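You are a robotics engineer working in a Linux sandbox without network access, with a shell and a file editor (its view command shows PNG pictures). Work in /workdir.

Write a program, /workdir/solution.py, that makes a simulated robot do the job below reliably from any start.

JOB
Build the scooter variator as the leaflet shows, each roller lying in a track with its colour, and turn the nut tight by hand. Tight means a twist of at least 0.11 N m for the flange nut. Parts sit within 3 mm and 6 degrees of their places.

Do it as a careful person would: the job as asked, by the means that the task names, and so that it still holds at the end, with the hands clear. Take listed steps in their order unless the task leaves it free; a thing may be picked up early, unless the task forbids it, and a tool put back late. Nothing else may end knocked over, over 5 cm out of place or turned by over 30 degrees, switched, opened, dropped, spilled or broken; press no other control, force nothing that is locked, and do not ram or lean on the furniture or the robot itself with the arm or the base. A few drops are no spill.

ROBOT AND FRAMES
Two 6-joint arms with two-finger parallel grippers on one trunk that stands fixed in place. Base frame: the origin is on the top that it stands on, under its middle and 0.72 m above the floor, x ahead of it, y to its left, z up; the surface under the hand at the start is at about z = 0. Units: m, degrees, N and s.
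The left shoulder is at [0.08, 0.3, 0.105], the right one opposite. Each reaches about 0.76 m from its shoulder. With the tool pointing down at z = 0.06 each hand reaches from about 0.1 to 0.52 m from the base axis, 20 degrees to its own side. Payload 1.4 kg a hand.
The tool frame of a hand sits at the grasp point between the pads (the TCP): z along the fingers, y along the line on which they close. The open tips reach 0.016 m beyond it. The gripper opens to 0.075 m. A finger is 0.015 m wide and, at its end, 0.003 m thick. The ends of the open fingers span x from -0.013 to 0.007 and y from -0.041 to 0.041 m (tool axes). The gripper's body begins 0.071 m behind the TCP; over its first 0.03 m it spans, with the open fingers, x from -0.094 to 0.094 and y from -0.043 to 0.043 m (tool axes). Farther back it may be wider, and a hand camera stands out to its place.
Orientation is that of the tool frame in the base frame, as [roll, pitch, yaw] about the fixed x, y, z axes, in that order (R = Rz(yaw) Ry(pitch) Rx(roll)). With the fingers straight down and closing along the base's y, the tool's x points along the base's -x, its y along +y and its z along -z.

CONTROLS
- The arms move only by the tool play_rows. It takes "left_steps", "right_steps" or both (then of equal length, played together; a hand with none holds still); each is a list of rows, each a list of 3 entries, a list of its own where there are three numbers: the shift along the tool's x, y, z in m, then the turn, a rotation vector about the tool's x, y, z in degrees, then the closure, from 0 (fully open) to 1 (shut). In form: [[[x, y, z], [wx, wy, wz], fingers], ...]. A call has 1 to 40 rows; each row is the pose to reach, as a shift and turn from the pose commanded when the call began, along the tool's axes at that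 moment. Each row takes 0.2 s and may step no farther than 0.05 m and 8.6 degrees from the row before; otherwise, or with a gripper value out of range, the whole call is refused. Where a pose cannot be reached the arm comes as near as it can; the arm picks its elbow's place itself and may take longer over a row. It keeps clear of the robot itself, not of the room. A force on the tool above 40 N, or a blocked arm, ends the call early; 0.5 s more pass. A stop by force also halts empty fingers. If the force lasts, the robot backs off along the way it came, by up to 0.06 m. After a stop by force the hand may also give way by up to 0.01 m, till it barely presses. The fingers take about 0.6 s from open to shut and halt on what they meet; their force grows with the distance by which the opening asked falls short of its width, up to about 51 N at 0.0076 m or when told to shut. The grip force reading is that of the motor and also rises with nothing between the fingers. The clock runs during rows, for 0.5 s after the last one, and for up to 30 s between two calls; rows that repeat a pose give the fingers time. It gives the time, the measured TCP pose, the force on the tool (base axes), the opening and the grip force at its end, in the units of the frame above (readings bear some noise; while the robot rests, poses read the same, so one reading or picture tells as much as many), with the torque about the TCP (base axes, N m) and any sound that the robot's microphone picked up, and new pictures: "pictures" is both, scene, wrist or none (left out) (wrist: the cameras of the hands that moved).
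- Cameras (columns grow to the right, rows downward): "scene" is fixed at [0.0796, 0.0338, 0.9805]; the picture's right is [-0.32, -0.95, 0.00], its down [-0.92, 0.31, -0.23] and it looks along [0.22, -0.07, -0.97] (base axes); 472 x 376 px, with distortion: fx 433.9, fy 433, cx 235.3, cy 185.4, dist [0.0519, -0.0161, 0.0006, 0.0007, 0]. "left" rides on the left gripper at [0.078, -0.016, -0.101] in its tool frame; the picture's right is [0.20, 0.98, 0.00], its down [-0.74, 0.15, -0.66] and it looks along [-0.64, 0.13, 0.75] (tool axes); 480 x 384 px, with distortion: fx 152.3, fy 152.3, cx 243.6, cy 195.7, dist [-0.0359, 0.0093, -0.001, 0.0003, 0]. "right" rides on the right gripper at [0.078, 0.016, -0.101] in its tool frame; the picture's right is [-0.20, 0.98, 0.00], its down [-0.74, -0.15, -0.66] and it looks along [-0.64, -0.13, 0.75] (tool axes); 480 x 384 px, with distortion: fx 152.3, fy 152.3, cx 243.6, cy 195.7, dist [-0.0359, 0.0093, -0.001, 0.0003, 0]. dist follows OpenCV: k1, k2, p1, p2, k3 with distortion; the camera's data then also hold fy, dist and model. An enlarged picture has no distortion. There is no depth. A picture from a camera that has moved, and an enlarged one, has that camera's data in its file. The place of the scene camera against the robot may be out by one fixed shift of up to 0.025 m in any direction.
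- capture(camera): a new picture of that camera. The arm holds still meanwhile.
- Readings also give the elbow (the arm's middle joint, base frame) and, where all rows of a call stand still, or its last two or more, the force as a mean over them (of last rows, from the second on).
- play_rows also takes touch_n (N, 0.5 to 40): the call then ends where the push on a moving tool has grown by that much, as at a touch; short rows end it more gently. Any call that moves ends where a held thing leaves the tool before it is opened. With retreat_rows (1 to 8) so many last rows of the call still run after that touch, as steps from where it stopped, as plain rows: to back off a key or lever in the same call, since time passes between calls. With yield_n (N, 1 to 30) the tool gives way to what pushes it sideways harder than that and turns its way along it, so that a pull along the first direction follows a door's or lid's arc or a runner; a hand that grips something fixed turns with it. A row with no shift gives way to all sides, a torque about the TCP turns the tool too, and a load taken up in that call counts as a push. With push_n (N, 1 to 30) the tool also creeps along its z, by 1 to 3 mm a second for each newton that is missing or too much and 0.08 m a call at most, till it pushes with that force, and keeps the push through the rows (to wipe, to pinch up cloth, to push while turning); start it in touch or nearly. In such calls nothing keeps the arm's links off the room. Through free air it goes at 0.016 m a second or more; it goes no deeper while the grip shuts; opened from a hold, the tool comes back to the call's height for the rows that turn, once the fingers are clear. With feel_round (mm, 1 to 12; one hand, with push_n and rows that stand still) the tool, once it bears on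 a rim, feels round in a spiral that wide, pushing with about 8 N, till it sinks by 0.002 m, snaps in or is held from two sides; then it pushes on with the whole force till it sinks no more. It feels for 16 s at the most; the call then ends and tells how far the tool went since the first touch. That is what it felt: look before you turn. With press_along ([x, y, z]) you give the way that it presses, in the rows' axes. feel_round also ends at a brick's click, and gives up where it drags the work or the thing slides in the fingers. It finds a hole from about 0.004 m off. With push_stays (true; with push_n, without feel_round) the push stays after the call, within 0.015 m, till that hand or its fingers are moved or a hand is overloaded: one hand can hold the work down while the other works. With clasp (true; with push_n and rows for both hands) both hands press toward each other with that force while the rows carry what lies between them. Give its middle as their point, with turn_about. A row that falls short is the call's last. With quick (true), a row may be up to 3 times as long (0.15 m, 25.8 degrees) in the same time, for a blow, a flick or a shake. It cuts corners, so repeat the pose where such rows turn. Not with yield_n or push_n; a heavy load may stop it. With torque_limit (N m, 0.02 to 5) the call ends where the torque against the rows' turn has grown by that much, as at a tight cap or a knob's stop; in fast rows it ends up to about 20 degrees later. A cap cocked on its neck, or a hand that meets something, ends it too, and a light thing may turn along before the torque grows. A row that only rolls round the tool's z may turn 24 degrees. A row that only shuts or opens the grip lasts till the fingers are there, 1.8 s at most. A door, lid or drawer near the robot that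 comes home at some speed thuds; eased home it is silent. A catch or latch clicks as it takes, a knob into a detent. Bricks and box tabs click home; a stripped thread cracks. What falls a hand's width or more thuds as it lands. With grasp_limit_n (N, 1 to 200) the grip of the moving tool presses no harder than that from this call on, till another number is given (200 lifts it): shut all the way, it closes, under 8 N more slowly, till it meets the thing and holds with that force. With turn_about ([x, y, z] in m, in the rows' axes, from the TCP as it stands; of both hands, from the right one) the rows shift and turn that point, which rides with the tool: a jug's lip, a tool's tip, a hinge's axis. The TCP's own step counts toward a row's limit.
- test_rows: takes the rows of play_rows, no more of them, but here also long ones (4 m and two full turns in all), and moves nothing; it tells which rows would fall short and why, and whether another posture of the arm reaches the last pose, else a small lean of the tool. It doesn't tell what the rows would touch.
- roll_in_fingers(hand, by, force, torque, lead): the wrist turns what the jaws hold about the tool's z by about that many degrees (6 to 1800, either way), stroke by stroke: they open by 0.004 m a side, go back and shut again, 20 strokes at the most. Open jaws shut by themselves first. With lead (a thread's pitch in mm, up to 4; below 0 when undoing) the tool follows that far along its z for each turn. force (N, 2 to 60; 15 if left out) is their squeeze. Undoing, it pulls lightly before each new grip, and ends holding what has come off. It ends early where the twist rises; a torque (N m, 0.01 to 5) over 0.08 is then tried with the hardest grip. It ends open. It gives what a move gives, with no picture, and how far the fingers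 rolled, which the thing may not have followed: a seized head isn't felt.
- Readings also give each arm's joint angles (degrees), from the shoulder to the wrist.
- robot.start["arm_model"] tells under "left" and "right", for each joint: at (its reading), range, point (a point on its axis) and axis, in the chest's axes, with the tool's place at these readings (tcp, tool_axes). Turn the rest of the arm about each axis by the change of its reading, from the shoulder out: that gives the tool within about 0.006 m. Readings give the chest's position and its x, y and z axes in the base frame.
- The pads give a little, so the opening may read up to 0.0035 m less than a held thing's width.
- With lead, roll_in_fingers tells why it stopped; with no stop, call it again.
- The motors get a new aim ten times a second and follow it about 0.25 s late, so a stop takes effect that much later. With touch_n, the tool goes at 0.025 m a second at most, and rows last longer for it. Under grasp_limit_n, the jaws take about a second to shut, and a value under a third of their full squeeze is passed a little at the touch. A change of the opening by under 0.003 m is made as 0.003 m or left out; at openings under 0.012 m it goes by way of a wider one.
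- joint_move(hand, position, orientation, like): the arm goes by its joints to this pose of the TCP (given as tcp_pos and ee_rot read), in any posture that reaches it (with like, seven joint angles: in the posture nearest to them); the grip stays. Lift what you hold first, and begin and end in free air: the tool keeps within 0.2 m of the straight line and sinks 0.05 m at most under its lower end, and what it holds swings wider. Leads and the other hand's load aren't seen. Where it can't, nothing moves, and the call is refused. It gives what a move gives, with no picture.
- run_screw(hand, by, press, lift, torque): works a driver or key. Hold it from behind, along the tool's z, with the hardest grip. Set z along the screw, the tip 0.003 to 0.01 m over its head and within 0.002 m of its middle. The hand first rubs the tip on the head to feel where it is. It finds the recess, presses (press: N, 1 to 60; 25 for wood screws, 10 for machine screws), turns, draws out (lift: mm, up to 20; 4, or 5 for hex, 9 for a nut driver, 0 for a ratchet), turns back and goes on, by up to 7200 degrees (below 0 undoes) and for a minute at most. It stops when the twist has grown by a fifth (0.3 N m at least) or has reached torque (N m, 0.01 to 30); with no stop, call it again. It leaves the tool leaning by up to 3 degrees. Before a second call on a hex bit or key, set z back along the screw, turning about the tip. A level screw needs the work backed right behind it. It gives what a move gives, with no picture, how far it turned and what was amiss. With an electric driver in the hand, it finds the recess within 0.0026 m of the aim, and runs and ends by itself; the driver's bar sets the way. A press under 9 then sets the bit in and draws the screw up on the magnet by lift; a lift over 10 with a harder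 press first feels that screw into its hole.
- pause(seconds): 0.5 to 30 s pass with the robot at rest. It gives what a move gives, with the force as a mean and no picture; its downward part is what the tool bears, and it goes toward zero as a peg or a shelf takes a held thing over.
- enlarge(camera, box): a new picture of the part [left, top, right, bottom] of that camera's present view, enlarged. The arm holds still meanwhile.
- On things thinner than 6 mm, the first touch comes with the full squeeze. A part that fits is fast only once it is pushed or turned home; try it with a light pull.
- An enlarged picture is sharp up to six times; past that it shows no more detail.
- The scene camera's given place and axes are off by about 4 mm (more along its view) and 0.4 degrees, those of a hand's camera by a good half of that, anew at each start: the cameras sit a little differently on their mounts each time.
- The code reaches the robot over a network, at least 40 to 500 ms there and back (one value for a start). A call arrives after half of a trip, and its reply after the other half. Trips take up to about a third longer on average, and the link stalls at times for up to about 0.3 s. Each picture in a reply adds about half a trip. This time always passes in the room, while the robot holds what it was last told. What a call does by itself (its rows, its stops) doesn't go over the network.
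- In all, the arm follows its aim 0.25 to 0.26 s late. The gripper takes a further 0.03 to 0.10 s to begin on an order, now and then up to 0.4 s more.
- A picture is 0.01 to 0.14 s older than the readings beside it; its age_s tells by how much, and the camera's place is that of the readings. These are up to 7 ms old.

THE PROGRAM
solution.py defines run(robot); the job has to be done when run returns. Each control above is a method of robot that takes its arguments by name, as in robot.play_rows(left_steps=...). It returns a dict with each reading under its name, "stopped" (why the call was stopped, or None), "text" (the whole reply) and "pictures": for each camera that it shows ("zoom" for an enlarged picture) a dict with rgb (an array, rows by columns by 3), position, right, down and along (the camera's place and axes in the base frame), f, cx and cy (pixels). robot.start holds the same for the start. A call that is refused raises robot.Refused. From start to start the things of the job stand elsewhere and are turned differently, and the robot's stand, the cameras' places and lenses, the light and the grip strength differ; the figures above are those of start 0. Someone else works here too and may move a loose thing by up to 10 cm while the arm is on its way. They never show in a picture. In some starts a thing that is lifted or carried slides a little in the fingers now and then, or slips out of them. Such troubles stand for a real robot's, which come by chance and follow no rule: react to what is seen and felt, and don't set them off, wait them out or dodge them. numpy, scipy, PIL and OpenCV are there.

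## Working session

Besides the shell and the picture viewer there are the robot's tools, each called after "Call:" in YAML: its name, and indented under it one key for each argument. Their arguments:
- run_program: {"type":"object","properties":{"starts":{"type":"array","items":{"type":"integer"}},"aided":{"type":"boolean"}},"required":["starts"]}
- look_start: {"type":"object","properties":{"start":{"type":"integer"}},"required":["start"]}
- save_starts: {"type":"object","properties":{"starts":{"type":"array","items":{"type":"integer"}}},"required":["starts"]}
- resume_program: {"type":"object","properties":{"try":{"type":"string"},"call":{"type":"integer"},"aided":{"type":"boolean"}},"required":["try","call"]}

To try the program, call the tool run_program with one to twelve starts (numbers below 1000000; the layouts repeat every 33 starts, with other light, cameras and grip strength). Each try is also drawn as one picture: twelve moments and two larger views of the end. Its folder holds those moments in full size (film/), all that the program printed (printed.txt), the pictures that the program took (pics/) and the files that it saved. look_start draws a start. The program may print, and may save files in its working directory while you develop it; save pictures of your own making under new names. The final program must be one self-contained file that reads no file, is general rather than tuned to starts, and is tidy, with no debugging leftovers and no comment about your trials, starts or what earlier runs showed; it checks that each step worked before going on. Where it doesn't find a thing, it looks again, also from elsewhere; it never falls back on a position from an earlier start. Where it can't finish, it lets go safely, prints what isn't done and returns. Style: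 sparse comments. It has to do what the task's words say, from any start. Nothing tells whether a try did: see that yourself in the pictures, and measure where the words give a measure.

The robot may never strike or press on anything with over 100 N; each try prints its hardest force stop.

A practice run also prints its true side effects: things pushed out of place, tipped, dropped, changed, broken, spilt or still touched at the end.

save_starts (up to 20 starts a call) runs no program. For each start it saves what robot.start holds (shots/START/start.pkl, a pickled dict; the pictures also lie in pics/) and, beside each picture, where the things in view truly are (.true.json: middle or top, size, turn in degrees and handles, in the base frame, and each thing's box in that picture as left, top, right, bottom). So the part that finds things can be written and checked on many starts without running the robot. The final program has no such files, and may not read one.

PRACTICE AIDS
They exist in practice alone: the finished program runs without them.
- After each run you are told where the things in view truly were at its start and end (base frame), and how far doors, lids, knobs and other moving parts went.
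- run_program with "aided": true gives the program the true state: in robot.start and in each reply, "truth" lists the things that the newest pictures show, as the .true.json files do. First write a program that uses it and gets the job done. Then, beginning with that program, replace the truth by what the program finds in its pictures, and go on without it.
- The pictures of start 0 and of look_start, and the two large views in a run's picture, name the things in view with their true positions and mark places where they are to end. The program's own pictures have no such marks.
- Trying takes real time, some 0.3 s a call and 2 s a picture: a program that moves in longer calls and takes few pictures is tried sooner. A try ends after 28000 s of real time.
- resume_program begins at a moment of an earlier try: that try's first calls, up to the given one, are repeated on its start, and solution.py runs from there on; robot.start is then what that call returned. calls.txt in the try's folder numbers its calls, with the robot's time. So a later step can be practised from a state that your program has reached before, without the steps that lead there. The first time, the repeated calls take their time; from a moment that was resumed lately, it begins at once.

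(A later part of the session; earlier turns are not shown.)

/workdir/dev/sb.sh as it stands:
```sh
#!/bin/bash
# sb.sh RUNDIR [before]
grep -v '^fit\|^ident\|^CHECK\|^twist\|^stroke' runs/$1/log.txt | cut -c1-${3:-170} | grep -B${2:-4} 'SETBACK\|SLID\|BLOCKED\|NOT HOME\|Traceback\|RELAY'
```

```bash
cd /workdir && cat src/70_job.py; cat dev/wrap.py
```

```text
# ---------------------------------------------------------------- the job

NUT_HOME = 82 * MM


class Builder(Handler):
    def next_kind(self):
        built = [part.kind for part in self.room.built]
        return next((kind for kind, count in STOCK.items() if built.count(kind) < count), None)

    def vacant(self, kind, seats):
        alike = ROLLERS if kind in ROLLERS else [kind]
        taken = [part.pose[:3, 3] for part in self.room.built if part.kind in alike]
        return flat([seat for seat in seats if all(norm(seat[:3, 3] - place) > 0.012 for place in taken)])

    def seats(self, kind):
        order = np.argsort(-self.dots)
        return self.vacant(kind, TRACK_SEATS[order[:3]] if kind is RED else TRACK_SEATS[order[3:]] if kind is GREEN else SEATS[kind])

    def seat_costs(self, arm, kind, holds):
        """The free seats in all their symmetries, and the cost of each with each grasp."""
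        seats = flat(self.seats(kind)[:, None] @ kind.symmetries)
        tools = shift(z=kind.drop) @ self.fixture() @ seats[:, None] @ holds
        costs = self.room.costs(arm, tools, kind.grips[0].width + 0.005, kind.rise)
        if kind in (RED, GREEN, PIECE):
            sight = apply(inverse(self.fixture()) @ tools, np.linspace(TIP, arm.mount[:3, 3], 30)[:16])
            costs += 1.5 * (upright(0, 95, 6).distance(sight).min(-1) < 0.008)
        return seats, costs

    def direct(self, part, onward):
        grip = part.kind.grips[0]
        costs = np.array([onward[arm] + self.table_costs(arm, part.pose @ grip.holds, grip.width, part) for arm in self.arms])
        side, hold = np.unravel_index(costs.argmin(), costs.shape)
        return Way(costs.min(), self.arms[side], part, grip.width, grip.holds[hold])

    def relay(self, part, onward):
        """The best way to a stop on the table, where the part lies better for taking it anew."""
        kind, ways, later = part.kind, [], {}
        for arm in self.arms:
            for grip in kind.grips:
                costs = self.table_costs(arm, part.pose @ grip.holds, grip.width, part)
                if np.isfinite(costs).any():
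                    ways += self.stops(arm, part, grip.width, grip.holds, costs)
        best = Way(np.inf, None, part, 0, None)
        self.room.loose.remove(part)
        for way in sorted(ways, key=lambda way: way.cost):
            if way.cost + 1.5 > best.cost:
                break
            if kind.tilt(way.stop) < 45:
                yaw = 15 * round(heading(way.stop[:3, 1]) / 15 - 6) * (not kind.axis[2])
                key = (*apply(way.stop, kind.middle)[:2].round(3), yaw)
                if key not in later:
                    later[key] = self.direct(Part(kind, shift(*key[:2]) @ turn(Z, yaw) @ kind.lies[0][0]), onward).cost
                way.cost += later[key]
            best = cheapest([best, way])
        self.room.loose.append(part)
        return best

    def in_fixture(self, part):
        return norm((part.middle() - self.fixture()[:3, 3])[:2]) < 0.06

    def plan(self, kind):
        parts = [part for part in self.room.loose if part.kind is kind]
        if not parts:
            self.absent = []
            raise Setback(f"no {kind.name} is to be seen")
        parts = list(filter(self.in_fixture, parts)) or parts
        onward = {arm: self.seat_costs(arm, kind, kind.grips[0].holds)[1].min(0) for arm in self.arms}
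        way = cheapest(self.direct(part, onward) for part in parts)
        for part in parts:
            if way.cost > 7 and way.stop is None:
                way = cheapest([way, self.relay(part, onward)])
        if np.isinf(way.cost):
            for part in parts:
                self.forget(part)
            raise Setback(f"the {kind.name} is out of reach")
        dbg('plan', kind.name, '%.1f' % way.cost, way.arm.name, 'lean', lean(way.part.pose @ way.hold).round(), 'tilt', kind.tilt(way.part.pose).round(),
            *(['RELAY', way.stop[:2, 3], kind.tilt(way.stop).round(), lean(way.stop @ way.hold).round()] if way.stop is not None else []))
        return way

    def look_at_fixture(self, arm):
        fixture = self.sight_fixture(arm, arm.zoom(apply(self.fixture(), 0.055 * Z), 0.08))
        if fixture is None:
            raise Setback("the fixture can't be made out")
        return fixture

    def line_up(self, arm, seat, bias):
        """Brings the held part just over the mouth of its seat, that far off along the view. Gives the tool's pose in the seat."""
        kind = arm.load.kind
        for attempt in range(4):
            self.sight_load(arm)
            goal, held = self.look_at_fixture(arm) @ seat, arm.load.pose
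            goal = goal @ turn(kind.axis, between(goal, arm.tool() @ held)[3:] @ kind.axis / DEG)
            tool = shift(*bias * unit((goal - arm.camera())[:3, 3] * [1, 1, 0])) @ goal @ inverse(held)
            foot, above = held[:3, 3], shift(z=kind.mouth + 0.003) @ tool
            miss = arm.miss(above, foot)[0]
            dbg('aim', kind.name, miss * 1e3, between(above, arm.tool())[3:] / DEG, arm.q.round())
            if attempt and norm(miss[:2]) < 0.7 * MM and norm(between(above, arm.tool())[3:]) < 1.5 * DEG:
                break
            arm.glide(above)
            arm.settle(above, foot, 0.4 * MM)
        if norm(arm.miss(above, foot)[0][:2]) > 1.5 * MM:
            raise Setback(f"the {kind.name} doesn't line up with its seat")
        return tool

    def insert(self, arm):
        """Brings the held part into a seat and gives that seat."""
        kind = arm.load.kind
        seats, costs = self.seat_costs(arm, kind, inverse(arm.load.pose)[None])
        if np.isinf(costs.min()):
            raise Setback(f"the {kind.name} can't reach its seat as it is held")
        seat = seats[costs.argmin()]
        self.travel(arm, arm.linkage().joints(shift(z=kind.drop + kind.rise) @ self.fixture() @ seat @ inverse(arm.load.pose)))
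        for bias, lag in (0, 18), (0, 24), (1.2, 30), (-1.2, 30), (2.4, 30), (-2.4, 30):
            tool = self.line_up(arm, seat, bias * MM)
            foot = arm.load.pose[:3, 3]
            short = arm.lower(shift(z=max(kind.drop, kind.mouth - 0.006)) @ tool, foot)
            dbg('entered', kind.name, '%.1f' % (short * 1e3), *[m * 1e3 for m in arm.miss(tool, foot)])
            if short < 4 * MM:
                short = arm.press(shift(z=kind.drop or -0.003) @ tool, foot, lag * MM)
                dbg('lowered', kind.name, '%.1f' % (short * 1e3), *[m * 1e3 for m in arm.miss(tool, foot)])
                if short < (2 if kind.drop else 5.5) * MM:
                    return min(self.seats(kind), key=lambda plain: norm((plain - seat)[:3, 3]))
            dbg('BLOCKED', kind.name, bias)
            arm.glide(shift(z=kind.drop + kind.rise) @ tool)
        raise Setback(f"the {kind.name} doesn't go into its seat")

    def sight_seated(self, arm, kind, seat):
        """The fixture's pose as the camera shows it, and the pose in it of the part at its seat or over it."""
        fixture = self.look_at_fixture(arm)
        seen = inverse(arm.camera()) @ fixture
        blockers = arm.blockers() + [(FIXTURE, seen, 0.3 * MM)] + self.built_blockers(seen, but=NUT)
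        picture = arm.zoom(apply(fixture @ seat, kind.middle * (0.8 if kind is NUT else 2)), kind.radius + 0.012)
        if kind in ROLLERS:
            starts, doubt = seat @ pose(at=[(x * MM, 0, 0) for x in (-2, 0, 2)]), spread([2, 0.7, 0.5], 3)
        else:
            heights = pose(at=np.arange(-9 if kind is NUT else -3, 16, 1.5)[:, None] * MM * Z)
            starts = flat(heights[:, None] @ seat @ (kind.lies[0] if kind in (PLATE, NUT) else pose()))
            doubt = spread([0.4, 0.4, 2.5], [2, 2, 6])
        fits = [Fit([picture], kind.shape, T, T, doubt, blockers) for _, _, T in search(picture, kind.shape, seen @ starts, 0.001, blockers)[:3]]
        fit = max(fits, key=lambda f: f.merit, default=None)
        if fit: dbg('seated', kind.name, round(fit.share, 2), fit.count, mmdeg(between(seat, inverse(seen) @ fit.pose)), (inverse(seen) @ fit.pose)[:3, 3] * 1e3, 'tilt %.1f' % kind.tilt(inverse(seen) @ fit.pose))
        shows = fit is not None and fit.share > 0.55
        if shows and kind in ROLLERS:
            shows = (redness if kind is RED else greenness)(picture.colours(apply(fit.pose, polygon(0.005, 12, 0)))).mean() > 0.25
        if not shows:
            raise Setback(f"the {kind.name} doesn't show in its seat")
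        return fixture, inverse(seen) @ fit.pose

    def overlook(self, count):
        """Gives the active hand's camera, then brings one after another to a new view of the fixture."""
        middle = apply(self.fixture(), 0.055 * Z)
        taken = [self.active.camera()[:3, 3]]
        if norm((apply(self.active.tool(), TIP) - middle)[:2]) < 0.06:
            yield self.active
        for _ in range(count):
            views = [(eye, q) for eye in self.arms for q in self.viewpoints(eye, middle, [0.2, 0.24], -0.45)]
            if not views:
                return
            places = np.array([(eye.linkage().tool(q) @ eye.mount)[:3, 3] for eye, q in views])
            best = (norm(places[:, None] - taken).min(1).clip(0, 0.15) - np.abs(norm((places - middle)[:, :2]) - 0.1)).argmax()
            taken.append(places[best])
            if self.reached(*views[best]):
                yield self.active

    def read_dots(self):
        eyes = self.overlook(6)
        while not (self.dots > 1).sum() == (self.dots < -1).sum() == 3:
            eye = next(eyes, None)
            if eye is None:
                raise Trouble("the colours of the tracks can't be told")
            self.sight_fixture(eye, eye.zoom(apply(self.fixture(), 0.055 * Z), 0.08))

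    def inspect(self, kind, seats):
        """Notes a part that shows at one of these seats: as built if some view has it home, else as loose."""
        astray = []
        for eye in self.overlook(3):
            for seat in seats:
                with suppress(Setback):
                    fixture, T = self.sight_seated(eye, kind, seat)
                    off = T[:3, 3] - seat[:3, 3]
                    own = norm(self.seats(kind)[:, :3, 3] - seat[:3, 3]).min() < 1 * MM
                    if own and off[2] < (4 if kind is NUT else 2.2) * MM and norm(off[:2]) < 4 * MM and kind.tilt(T) < 6:
                        self.room.built.append(Part(kind, seat))
                        return True
                    dbg('NOT HOME')
                    astray.append(Part(kind, fixture @ T))
        self.room.loose += astray[:1]
        return bool(astray)

    def install(self, kind):
        """Takes a part one step on: to its seat, or to where it can be taken better."""
        way = self.plan(kind)
        if not self.pick(way):
            return
        checkpoint(self)
        if way.stop is not None:
            return self.set_down(way.arm, way.stop)
        seat = self.insert(way.arm)
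        self.release(way.arm, min(kind.rise, 0.03))
        if not self.inspect(kind, [seat]):
            raise Setback(f"the {kind.name} doesn't show in its seat")

    def choose_stroke(self, height, yaw):
        """The arm, its grasp with the nut at yaw 0, and the yaws at which a stroke begins and ends."""
        options, holds = [], NUT.grips[0].holds[::6]
        for sweep in 120, 60:
            yaws = yaw + np.arange(0, 360, 60)[:, None] - np.arange(-5, sweep + 6, (sweep + 10) / 4)
            tools = self.fixture() @ shift(z=height) @ turn(Z, yaws)[:, :, None] @ holds
            for arm in self.arms:
                costs = (self.room.costs(arm, tools, 0.03, 0.015, skip=self.room.built[-1]) + lean(tools) / 25).max(1) + 120 / sweep
                i, j = np.unravel_index(costs.argmin(), costs.shape)
                options.append((costs.min(), arm, holds[j], yaw + 60 * i, yaw + 60 * i - sweep))
        best = min(options, key=lambda option: option[0])
        dbg('stroke', [round(o[0], 1) for o in options], best[1].name, lean(best[2]), best[3:])
        if np.isinf(best[0]):
            raise Trouble("no arm has room to turn the nut")
        return best[1:]

    def sight_nut(self, arm):
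        fixture, T = self.sight_seated(arm, NUT, SEATS[NUT][0])
        return fixture, T[2, 3], heading(T[:3, 0])

    def tighten(self):
        fixture, height, yaw = self.sight_nut(self.active)
        arm, hold, begin, end = self.choose_stroke(height, yaw)

        def postures(yaws, lift=0.0):
            return arm.linkage().joints(fixture @ shift(z=height + lift) @ turn(Z, yaws) @ hold)

        arm.grip(0.03)
        self.travel(arm, postures(begin, 0.015))
        at, snug = begin, False
        for _ in range(60):
            fixture, height, yaw = self.sight_nut(arm)
            if snug and height < NUT_HOME:
                return arm.glide(shift(z=0.015) @ arm.tool())
            yaw = begin + wrap(yaw - begin, 60)
            if leeway(postures(yaw)) < 0:
                yaw -= 60
            arm.play(postures(np.linspace(at, yaw, 9)[1:], 1 * MM))
            arm.settle(arm.linkage().tool(postures(yaw)), TIP, 0.8 * MM)
            arm.grip(0.006)
            reply = arm.play(postures(np.linspace(yaw, end, 31)[1:], -3 * MM), torque_limit=0.25)
            at = yaw + wrap(heading((inverse(fixture) @ arm.tool() @ inverse(hold))[:3, 0]) - yaw + 60) - 60
            dbg('stroke', arm.opening, arm.twist, at, end)
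            if reply["stopped"]:
                for extra in np.arange(2, 25, 1.5):
                    arm.play([postures(at - extra)] * 2)
                    dbg('twist', extra, arm.twist, arm.q[5], arm.aim[5] - arm.q[5])
                    snug = arm.twist > 0.35
                    if snug:
                        break
            arm.glide(shift(z=1 * MM) @ arm.tool())
            arm.grip(0.03)
        raise Trouble("the nut doesn't get tight")

    def recover(self):
        """Empties the hands and finds out anew where everything is."""
        self.room.failures.append(self.goal)
        for arm in self.arms:
            self.let_go(arm)
        if self.next_kind() is None:
            self.room.built.pop()
        kind = self.next_kind()
        self.room.loose = [part for part in self.room.loose if not self.in_fixture(part)]
        self.look_over()
        if kind in self.missing():
            self.inspect(kind, self.vacant(kind, TRACK_SEATS if kind in ROLLERS else SEATS[kind]))
        if self.next_kind() in self.missing():
            self.look_further()

    def build(self):
        unsure, setbacks = False, 0
        for _ in range(120):
            try:
                if unsure:
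                    self.recover()
                unsure, kind = False, self.next_kind()
                checkpoint(self)
                if kind is None:
                    return self.tighten()
                self.install(kind)
            except Setback as setback:
                print("Setback:", setback)
                dbg('SETBACK', setback, 'call', NCALL[0], 'tip', apply(self.active.tool(), TIP) * 1e3, 'fixture', self.fixture()[:2, 3] * 1e3)
                unsure, setbacks = True, setbacks + 1
                if setbacks > 15:
                    raise
        raise Trouble("the parts keep lying wrong")

    def undone(self):
        built = [part.kind for part in self.room.built]
        return [f"fit {count - built.count(kind)} x {kind.name}" for kind, count in STOCK.items() if built.count(kind) < count]


def run(robot):
    builder = Builder(robot)
    try:
        builder.begin()
        dbg('dots', builder.dots, [k.name for k in builder.missing()])
        builder.read_dots()
        builder.build()
        print("The variator is built and its nut is tight.")
    except (Trouble, robot.Refused) as trouble:
        print(f"Stopped: {trouble}. Not done:", ", ".join(builder.undone() + ["tighten the nut"]))
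    for step in builder.let_go, builder.park:
        for arm in builder.arms:
            with suppress(Trouble, robot.Refused):
                step(arm)
    dbg('DONE')


# ======== development only
import pickle, time, os
np.set_printoptions(precision=2, suppress=True, linewidth=170)
_Fit = Fit.__init__
FITS = []
def _overlay(pic, shape, T, bl, label):
    P, N = pic.outline(shape, T, bl)
    im = ((pic.rgb / 255).clip(0, 1) ** .7 * 255).astype(np.uint8)
    if len(P):
        uv = pic.project(apply(T, P)); _, o, w = pic.match(shape, T, bl, 1.5)
        for p, oo, ww in zip(uv, o, w):
            cv2.circle(im, tuple(np.round(p * 16).astype(int)), 9, (255, 255, 0) if ww > .1 and abs(oo) < 1 else (255, 0, 255), -1, cv2.LINE_AA, 4)
    im = np.ascontiguousarray(im[::-1, ::-1]); cv2.putText(im, label, (3, 14), 0, .5, (255, 255, 255), 1)
    return im
def _init(self, pictures, shape, start, prior, covariance, blockers=(), reach=6):
    _Fit(self, pictures, shape, start, prior, covariance, blockers, reach)
    name = next((k.name for k in STOCK if k.shape is shape), 'fixture' if shape is FIXTURE else 'other')
    self.n = len(FITS); FITS.append(name)
    os.makedirs('fits', exist_ok=True)
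    cv2.imwrite(f'fits/{self.n:03d}.jpg', _overlay(pictures[0], shape, self.pose, blockers, f'{self.n} {name} {self.share:.2f} {self.count}')[..., ::-1])
    LOG.append(f'fit {self.n} {name} share {self.share:.2f} n {self.count} moved {between(prior, self.pose) * np.r_[[1e3] * 3, [1 / DEG] * 3]}')
Fit.__init__ = _init
class _Log(list):
    def append(self, s):
        with open('log.txt', 'a') as f: f.write(s + '\n')
LOG = _Log()
def dbg(*a): LOG.append(' '.join(str(x) for x in a))
def mmdeg(s): return np.asarray(s) * np.r_[[1e3] * 3, [1 / DEG] * 3]
NCALL = [0]
class _P(pickle.Pickler):
    def persistent_id(self, o):
        if isinstance(o, _Robot): return 'robot'
        if isinstance(o, Kind): return o.name
        if isinstance(o, (Chart, Picture)) and getattr(o, 'keep', 0) == 0 and isinstance(o, Chart): return 'none'
    def reducer_override(self, o):
        if type(o).__name__ in globals() and type(o) is globals()[type(o).__name__] and hasattr(o, '__dict__') and not isinstance(o, (type, Rotation)):
            d = {k: v for k, v in o.__dict__.items() if k not in ('wide', 'channels', 'rgb', 'slopes')}
            return dict, ({'__cls': type(o).__name__},), None, None, iter(d.items())
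        return NotImplemented
def restore(blob, robot):
    import io
    class U(pickle.Unpickler):
        def persistent_load(self, n): return robot if n == 'robot' else None if n == 'none' else next(k for k in STOCK if k.name == n)
    memo = {}
    def back(o):
        if isinstance(o, dict) and '__cls' in o:
            if id(o) not in memo:
                memo[id(o)] = n = object.__new__(globals()[o['__cls']]); n.__dict__.update({k: back(v) for k, v in o.items() if k != '__cls'})
            return memo[id(o)]
        if isinstance(o, (list, tuple)):
            if id(o) not in memo: memo[id(o)] = type(o)(back(v) for v in o)
            return memo[id(o)]
        return o
    raw = U(io.BytesIO(blob)).load()
    return back(raw)
def checkpoint(builder):
    os.makedirs('ck', exist_ok=True)
    with open(f'ck/{NCALL[0]}.pkl', 'wb') as f: _P(f).dump(builder)
    dbg('CHECK calls', NCALL[0], 'built', len(builder.room.built), 'cpu', round(time.process_time()))
class _Robot:
    def __init__(self, robot): self._r = robot; self.start = robot.start; self.Refused = robot.Refused
    def __getattr__(self, name):
        f = getattr(self._r, name)
        def call(**k):
            r = f(**k); NCALL[0] += 1
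            if r.get('stopped') or 'sound' in str(list(r)) or name == 'roll_in_fingers': dbg('CALL', NCALL[0], name, r.get('stopped'), '|', r['text'][:200 + 900 * (name == 'roll_in_fingers')].replace('\n', ' '), [(a, b) for a, b in r.items() if 'sound' in a])
            return r
        return call
_run = run
def run(robot):
    try: _run(_Robot(robot))
    except Exception as e:
        import traceback; dbg(traceback.format_exc()); print('FAILED', repr(e)); robot.pause(seconds=3); robot.capture(camera='scene')
```

```bash
cd /workdir && ls runs | tail -20; for s in 29 32; do echo == $s; dev/sb.sh 032_start$s 6; done; for s in 29 30 31 32 34 35 42 46; do echo $s $(grep -c SETBACK runs/032_start$s/log.txt) $(grep -c BLOCKED runs/032_start$s/log.txt) $(grep -c SLID runs/032_start$s/log.txt) $(tail -1 runs/032_start$s/calls.txt | cut -c1-80); done
```

```text
028_start23
028_start27
028_start28
030_start15
031_start15
031_start20
031_start21
031_start22
031_start24
031_start25
031_start26
031_start28
032_start29
032_start30
032_start31
032_start32
032_start34
032_start35
032_start42
032_start46
== 29
aim slide piece [ 0.96  0.7  -0.03] [ 0.06  0.09 -0.06] [-45. -14.  31.  65.  -6. -43.]
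load slide piece 0.9 95 0 depth 0.09 astray 0.12 raw [-0.66  0.19  1.26  0.15 -0.16 -0.05] fused [ 0.09  0.01  0.07  0.01 -0.11 -0.01] w 17.2
aim slide piece [-0.08 -0.43  0.15] [ 0.05 -0.03 -0.14] [-45. -14.  31.  65.  -6. -43.]
entered slide piece 0.0 [ 0.61  0.27 -6.53] [-0.03  0.02 -6.32]
lowered slide piece 1.4 [0.01 0.72 1.62] [ 0.01  0.51 19.98]
seated slide piece 0.91 130 [-0.5   0.27 -0.01 -0.29  0.52  0.05] [-41.6   -0.27  57.69] tilt 0.6
plan slide piece 3.1 right lean 0.0 tilt 0.0 RELAY [ 0.26 -0.11] 0.0 0.0
--
   moved [ 0.35  1.6   0.    0.   -0.    0.89] contrast 1.00 tilt 0.0 [ 260.57 -109.06    8.5 ]
table slide piece 0.90/78 0.90/66
   moved [-1.9  -1.03  0.    0.   -0.   -0.51] contrast 1.00 tilt 0.0 [ 259.47 -110.91    8.5 ]
pick slide piece left short -3.4 [-0.32  1.16  3.43 -0.33  0.03  0.01]
load slide piece 0.94 92 1 depth 1.53 astray 0.93 raw [-2.74  0.23  2.56  0.35 -0.86  0.04] fused [-1.63 -0.02  0.75  0.04 -0.82  0.  ] w 17.2
load slide piece 0.93 91 0 depth 0.06 astray 0.08 raw [-1.15  0.28  1.86  0.36 -0.06  0.1 ] fused [ 0.06  0.    0.05  0.04 -0.04  0.01] w 17.2
SETBACK the slide piece can't reach its seat as it is held call 636 tip [ 259.14 -109.85   42.57] fixture [240.61 150.95]
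== 32
dots [10.   -8.    8.   -6.18  6.23 -8.72] []
plan sleeve 1.4 left lean 0.0 tilt 0.0
table sleeve
SETBACK the sleeve is not where it was call 77 tip [112.31  97.19  66.51] fixture [289.77  97.12]
--
aim slide piece [ 0.61 -0.37  0.89] [-0.16 -0.04 -0.18] [  70.   35.  -27.   79.   -1. -111.]
load slide piece 0.9 90 0 depth -0.53 astray 0.05 raw [-0.52 -0.01  0.87  0.17 -0.21  0.04] fused [ 0.13  0.05 -0.09 -0.   -0.14  0.  ] w 17.1
aim slide piece [ 0.19 -0.32 -0.39] [-0.12 -0.07 -0.17] [  70.   35.  -27.   79.   -1. -111.]
entered slide piece 0.1 [ 0.6  -0.03 -6.59] [ 0.01  0.29 -6.83]
lowered slide piece 0.8 [ 0.04 -0.24  2.16] [-0.08 -0.16 21.44]
seated slide piece 0.89 98 [ 0.33  0.33 -1.01  0.21 -0.4   0.18] [-42.43  -0.33  56.69] tilt 0.5
plan slide piece 2.5 right lean 0.0 tilt 0.0 RELAY [ 0.14 -0.14] 0.0 0.0
29 1 0 0 971 1305.0 s joint_move
30 0 0 0 828 1047.5 s joint_move
31 0 0 0 856 1314.0 s joint_move
32 1 0 0 1074 1304.3 s joint_move
34 0 0 0 835 1189.5 s joint_move
35 0 0 0 828 1024.4 s joint_move
42 0 0 1 955 1160.2 s joint_move
46 0 0 0 844 1085.5 s joint_move
```

```bash
cd /workdir && dev/sb.sh 032_start42 6; grep -A12 SLID runs/032_start42/log.txt | grep -v '^fit' | cut -c1-200; grep -v '^fit\|^ident\|^CHECK\|^twist\|^stroke' runs/032_start29/log.txt | grep -A22 SETBACK | cut -c1-170
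```

```text
   moved [ 3.05  0.14 -0.    0.   -0.    0.66] contrast 1.00 tilt 0.0 [ 176.03 -154.04    6.  ]
table nut 0.88/88 0.88/75
   moved [-0.58 -0.61  0.   -0.   -0.   -0.3 ] contrast 1.00 tilt 0.0 [ 176.23 -154.85    6.  ]
pick nut right short -0.5 [ 0.26  0.34  0.51 -0.03  0.02 -0.12]
load nut 0.92 110 0 depth 0.39 astray 0.30 raw [-0.37  0.03  1.    0.04  0.06 -0.04] fused [-0.02  0.06  0.47 -0.01  0.04 -0.  ] w 16.0
load nut 0.9 108 0 depth -0.30 astray 0.04 raw [-0.18 -0.01  0.26  0.33 -0.39  0.15] fused [ 0.06 -0.   -0.09  0.03 -0.28  0.01] w 16.0
SLID nut [0.49 0.03 2.95 0.01 1.39 0.  ]
SLID nut [0.49 0.03 2.95 0.01 1.39 0.  ]
load nut 0.97 129 1 depth 2.18 astray 2.18 raw [ 0.09 -0.01  3.54  0.16  1.4   0.02] fused [0.49 0.03 2.95 0.01 1.39 0.  ] w 16.0
aim nut [ 1.46 -1.3  -6.64] [-0.24  1.62 -0.38] [ 46.  19.  -9.  77.  -2. 106.]
load nut 0.95 126 0 depth 0.12 astray 0.01 raw [-0.42 -0.08  0.62  0.08  0.07 -0.01] fused [-0.02 -0.01  0.03  0.01  0.05 -0.  ] w 16.0
aim nut [-0.39  0.56  0.28] [0.08 0.2  0.05] [ 47.  20.  -9.  77.  -0. 107.]
entered nut 0.2 [ 0.63 -0.27 -1.79] [ 0.28 -0.45 -1.93]
lowered nut 3.4 [ 0.59 -0.91 -0.41] [ 0.38 -0.65 18.95]
SETBACK the slide piece can't reach its seat as it is held call 636 tip [ 259.14 -109.85   42.57] fixture [240.61 150.95]
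load slide piece 0.92 90 0 depth -0.01 astray 0.07 raw [-1.11  0.28  1.8   0.32 -0.06  0.08] fused [ 0.07  0.    0.02  0.03 -0.04  0.01] w 17.2
plan slide piece 1.5 left lean 0.0 tilt 0.0
table slide piece 0.83/66 0.83/54
   moved [ 0.69  0.13  0.    0.   -0.    0.06] contrast 0.98 tilt 0.0 [231.17 -79.7    8.5 ]
table slide piece 0.93/82 0.93/70
   moved [-0.73 -0.2   0.    0.    0.   -0.47] contrast 1.00 tilt 0.0 [230.65 -80.24   8.5 ]
pick slide piece left short -1.6 [-0.33  1.19  1.57 -0.06  0.1  -0.17]
load slide piece 0.94 96 0 depth 1.10 astray 0.16 raw [-1.57  0.25  2.52  0.11 -0.65  0.  ] fused [-0.62  0.03  0.88  0.   -0.58  0.  ] w 17.2
load slide piece 0.92 94 0 depth 0.15 astray 0.10 raw [-1.03  0.25  1.77  0.12 -0.08 -0.01] fused [ 0.06  0.02  0.07  0.01 -0.05 -0.  ] w 17.2
load slide piece 0.83 85 0 depth 0.12 astray 0.10 raw [-1.01  0.26  1.73 -0.02 -0.08 -0.03] fused [ 0.07  0.03  0.04 -0.02 -0.05 -0.  ] w 17.2
aim slide piece [ 0.24  0.85 -5.56] [0.02 0.34 0.26] [-45.  12.   6.  72.   0.  16.]
load slide piece 0.87 89 0 depth 0.18 astray 0.09 raw [-1.05  0.23  1.79  0.2  -0.03  0.  ] fused [ 0.04 -0.01  0.1   0.02 -0.02 -0.  ] w 17.2
aim slide piece [-0.4   0.23 -0.43] [0.02 0.15 0.13] [-45.  12.   8.  71.   0.  16.]
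entered slide piece -0.6 [ 0.34 -0.23 -5.93] [ 1.2   0.96 -4.1 ]
lowered slide piece 1.6 [0.72 0.17 1.41] [ 0.1  -0.23 19.84]
seated slide piece 0.83 105 [-0.6   0.23  0.46  0.98 -0.37  1.23] [ 20.95 -35.83  58.16] tilt 1.0
plan spacer 1.9 left lean 0.0 tilt 0.0
table spacer 0.94/97 0.94/83
   moved [-1.16  2.64 -0.   -0.   -0.    0.  ] contrast 1.00 tilt 0.0 [97.54 -9.41  4.  ]
table spacer 0.93/95 0.93/81
   moved [ 1.16  0.47 -0.   -0.    0.    0.  ] contrast 1.00 tilt 0.0 [98.7  -8.94  4.  ]
pick spacer left short -0.2 [ 0.25 -0.12  0.2   0.1  -0.07  0.01]
```

```bash
cd /workdir && cat runs/032_start42/printed.txt | tail -20; ls runs/032_start42; grep -h 'short' runs/03[12]_*/log.txt | awk '{print $(NF-6), $0}' | grep -o 'short -\?[0-9.]*' | awk '{print int($2+10.5)-10}' | sort -n | uniq -c
```

```text
The variator is built and its nut is tight.
calls.txt
ck
film
film.png
fits
log.txt
pics
printed.txt
solution.py
      1 -3
      8 -2
     45 -1
    161 0
      1 3
      1 4
```

```bash
cd /workdir && cp -r src old/src_032 && for m in pyflakes black autopep8 pycodestyle pylint ruff; do python -c "import $m" 2>/dev/null && echo have $m; done; python --version; grep -n '.\{121,\}' src/*.py | grep -v 'dbg(' | awk -F: '{print $1":"$2}' | tr '\n' ' '; echo; grep -c 'dbg(\|checkpoint(' src/*.py
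```

```text
Python 3.13.15
src/15_models.py:18 src/15_models.py:34 src/15_models.py:40 src/15_models.py:41 src/15_models.py:65 src/15_models.py:133 src/20_vision.py:13 src/25_kinds.py:31 src/25_kinds.py:37 src/25_kinds.py:81 src/30_kinematics.py:7 src/30_kinematics.py:53 src/33_eye.py:50 src/35_arm.py:49 src/35_arm.py:123 src/35_arm.py:148 src/40_room.py:76 src/40_room.py:129 src/40_room.py:131 src/40_room.py:146 src/40_room.py:147 src/40_room.py:149 src/50_survey.py:6 src/50_survey.py:31 src/50_survey.py:56 src/50_survey.py:108 src/50_survey.py:115 src/50_survey.py:120 src/50_survey.py:143 src/50_survey.py:172 src/50_survey.py:183 src/50_survey.py:226 src/50_survey.py:228 src/50_survey.py:240 src/50_survey.py:290 src/50_survey.py:299 src/50_survey.py:304 src/60_handle.py:59 src/60_handle.py:114 src/60_handle.py:139 src/60_handle.py:153 src/60_handle.py:154 src/70_job.py:20 src/70_job.py:34 src/70_job.py:80 src/70_job.py:90 src/70_job.py:115 src/70_job.py:142 src/70_job.py:147 src/70_job.py:163 src/70_job.py:185 src/70_job.py:213 src/70_job.py:296 
src/00_head.py:0
src/10_shape.py:0
src/12_solid.py:0
src/15_models.py:0
src/20_vision.py:0
src/25_kinds.py:0
src/30_kinematics.py:0
src/33_eye.py:0
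src/35_arm.py:1
src/40_room.py:0
src/50_survey.py:1
src/60_handle.py:7
src/70_job.py:15
```

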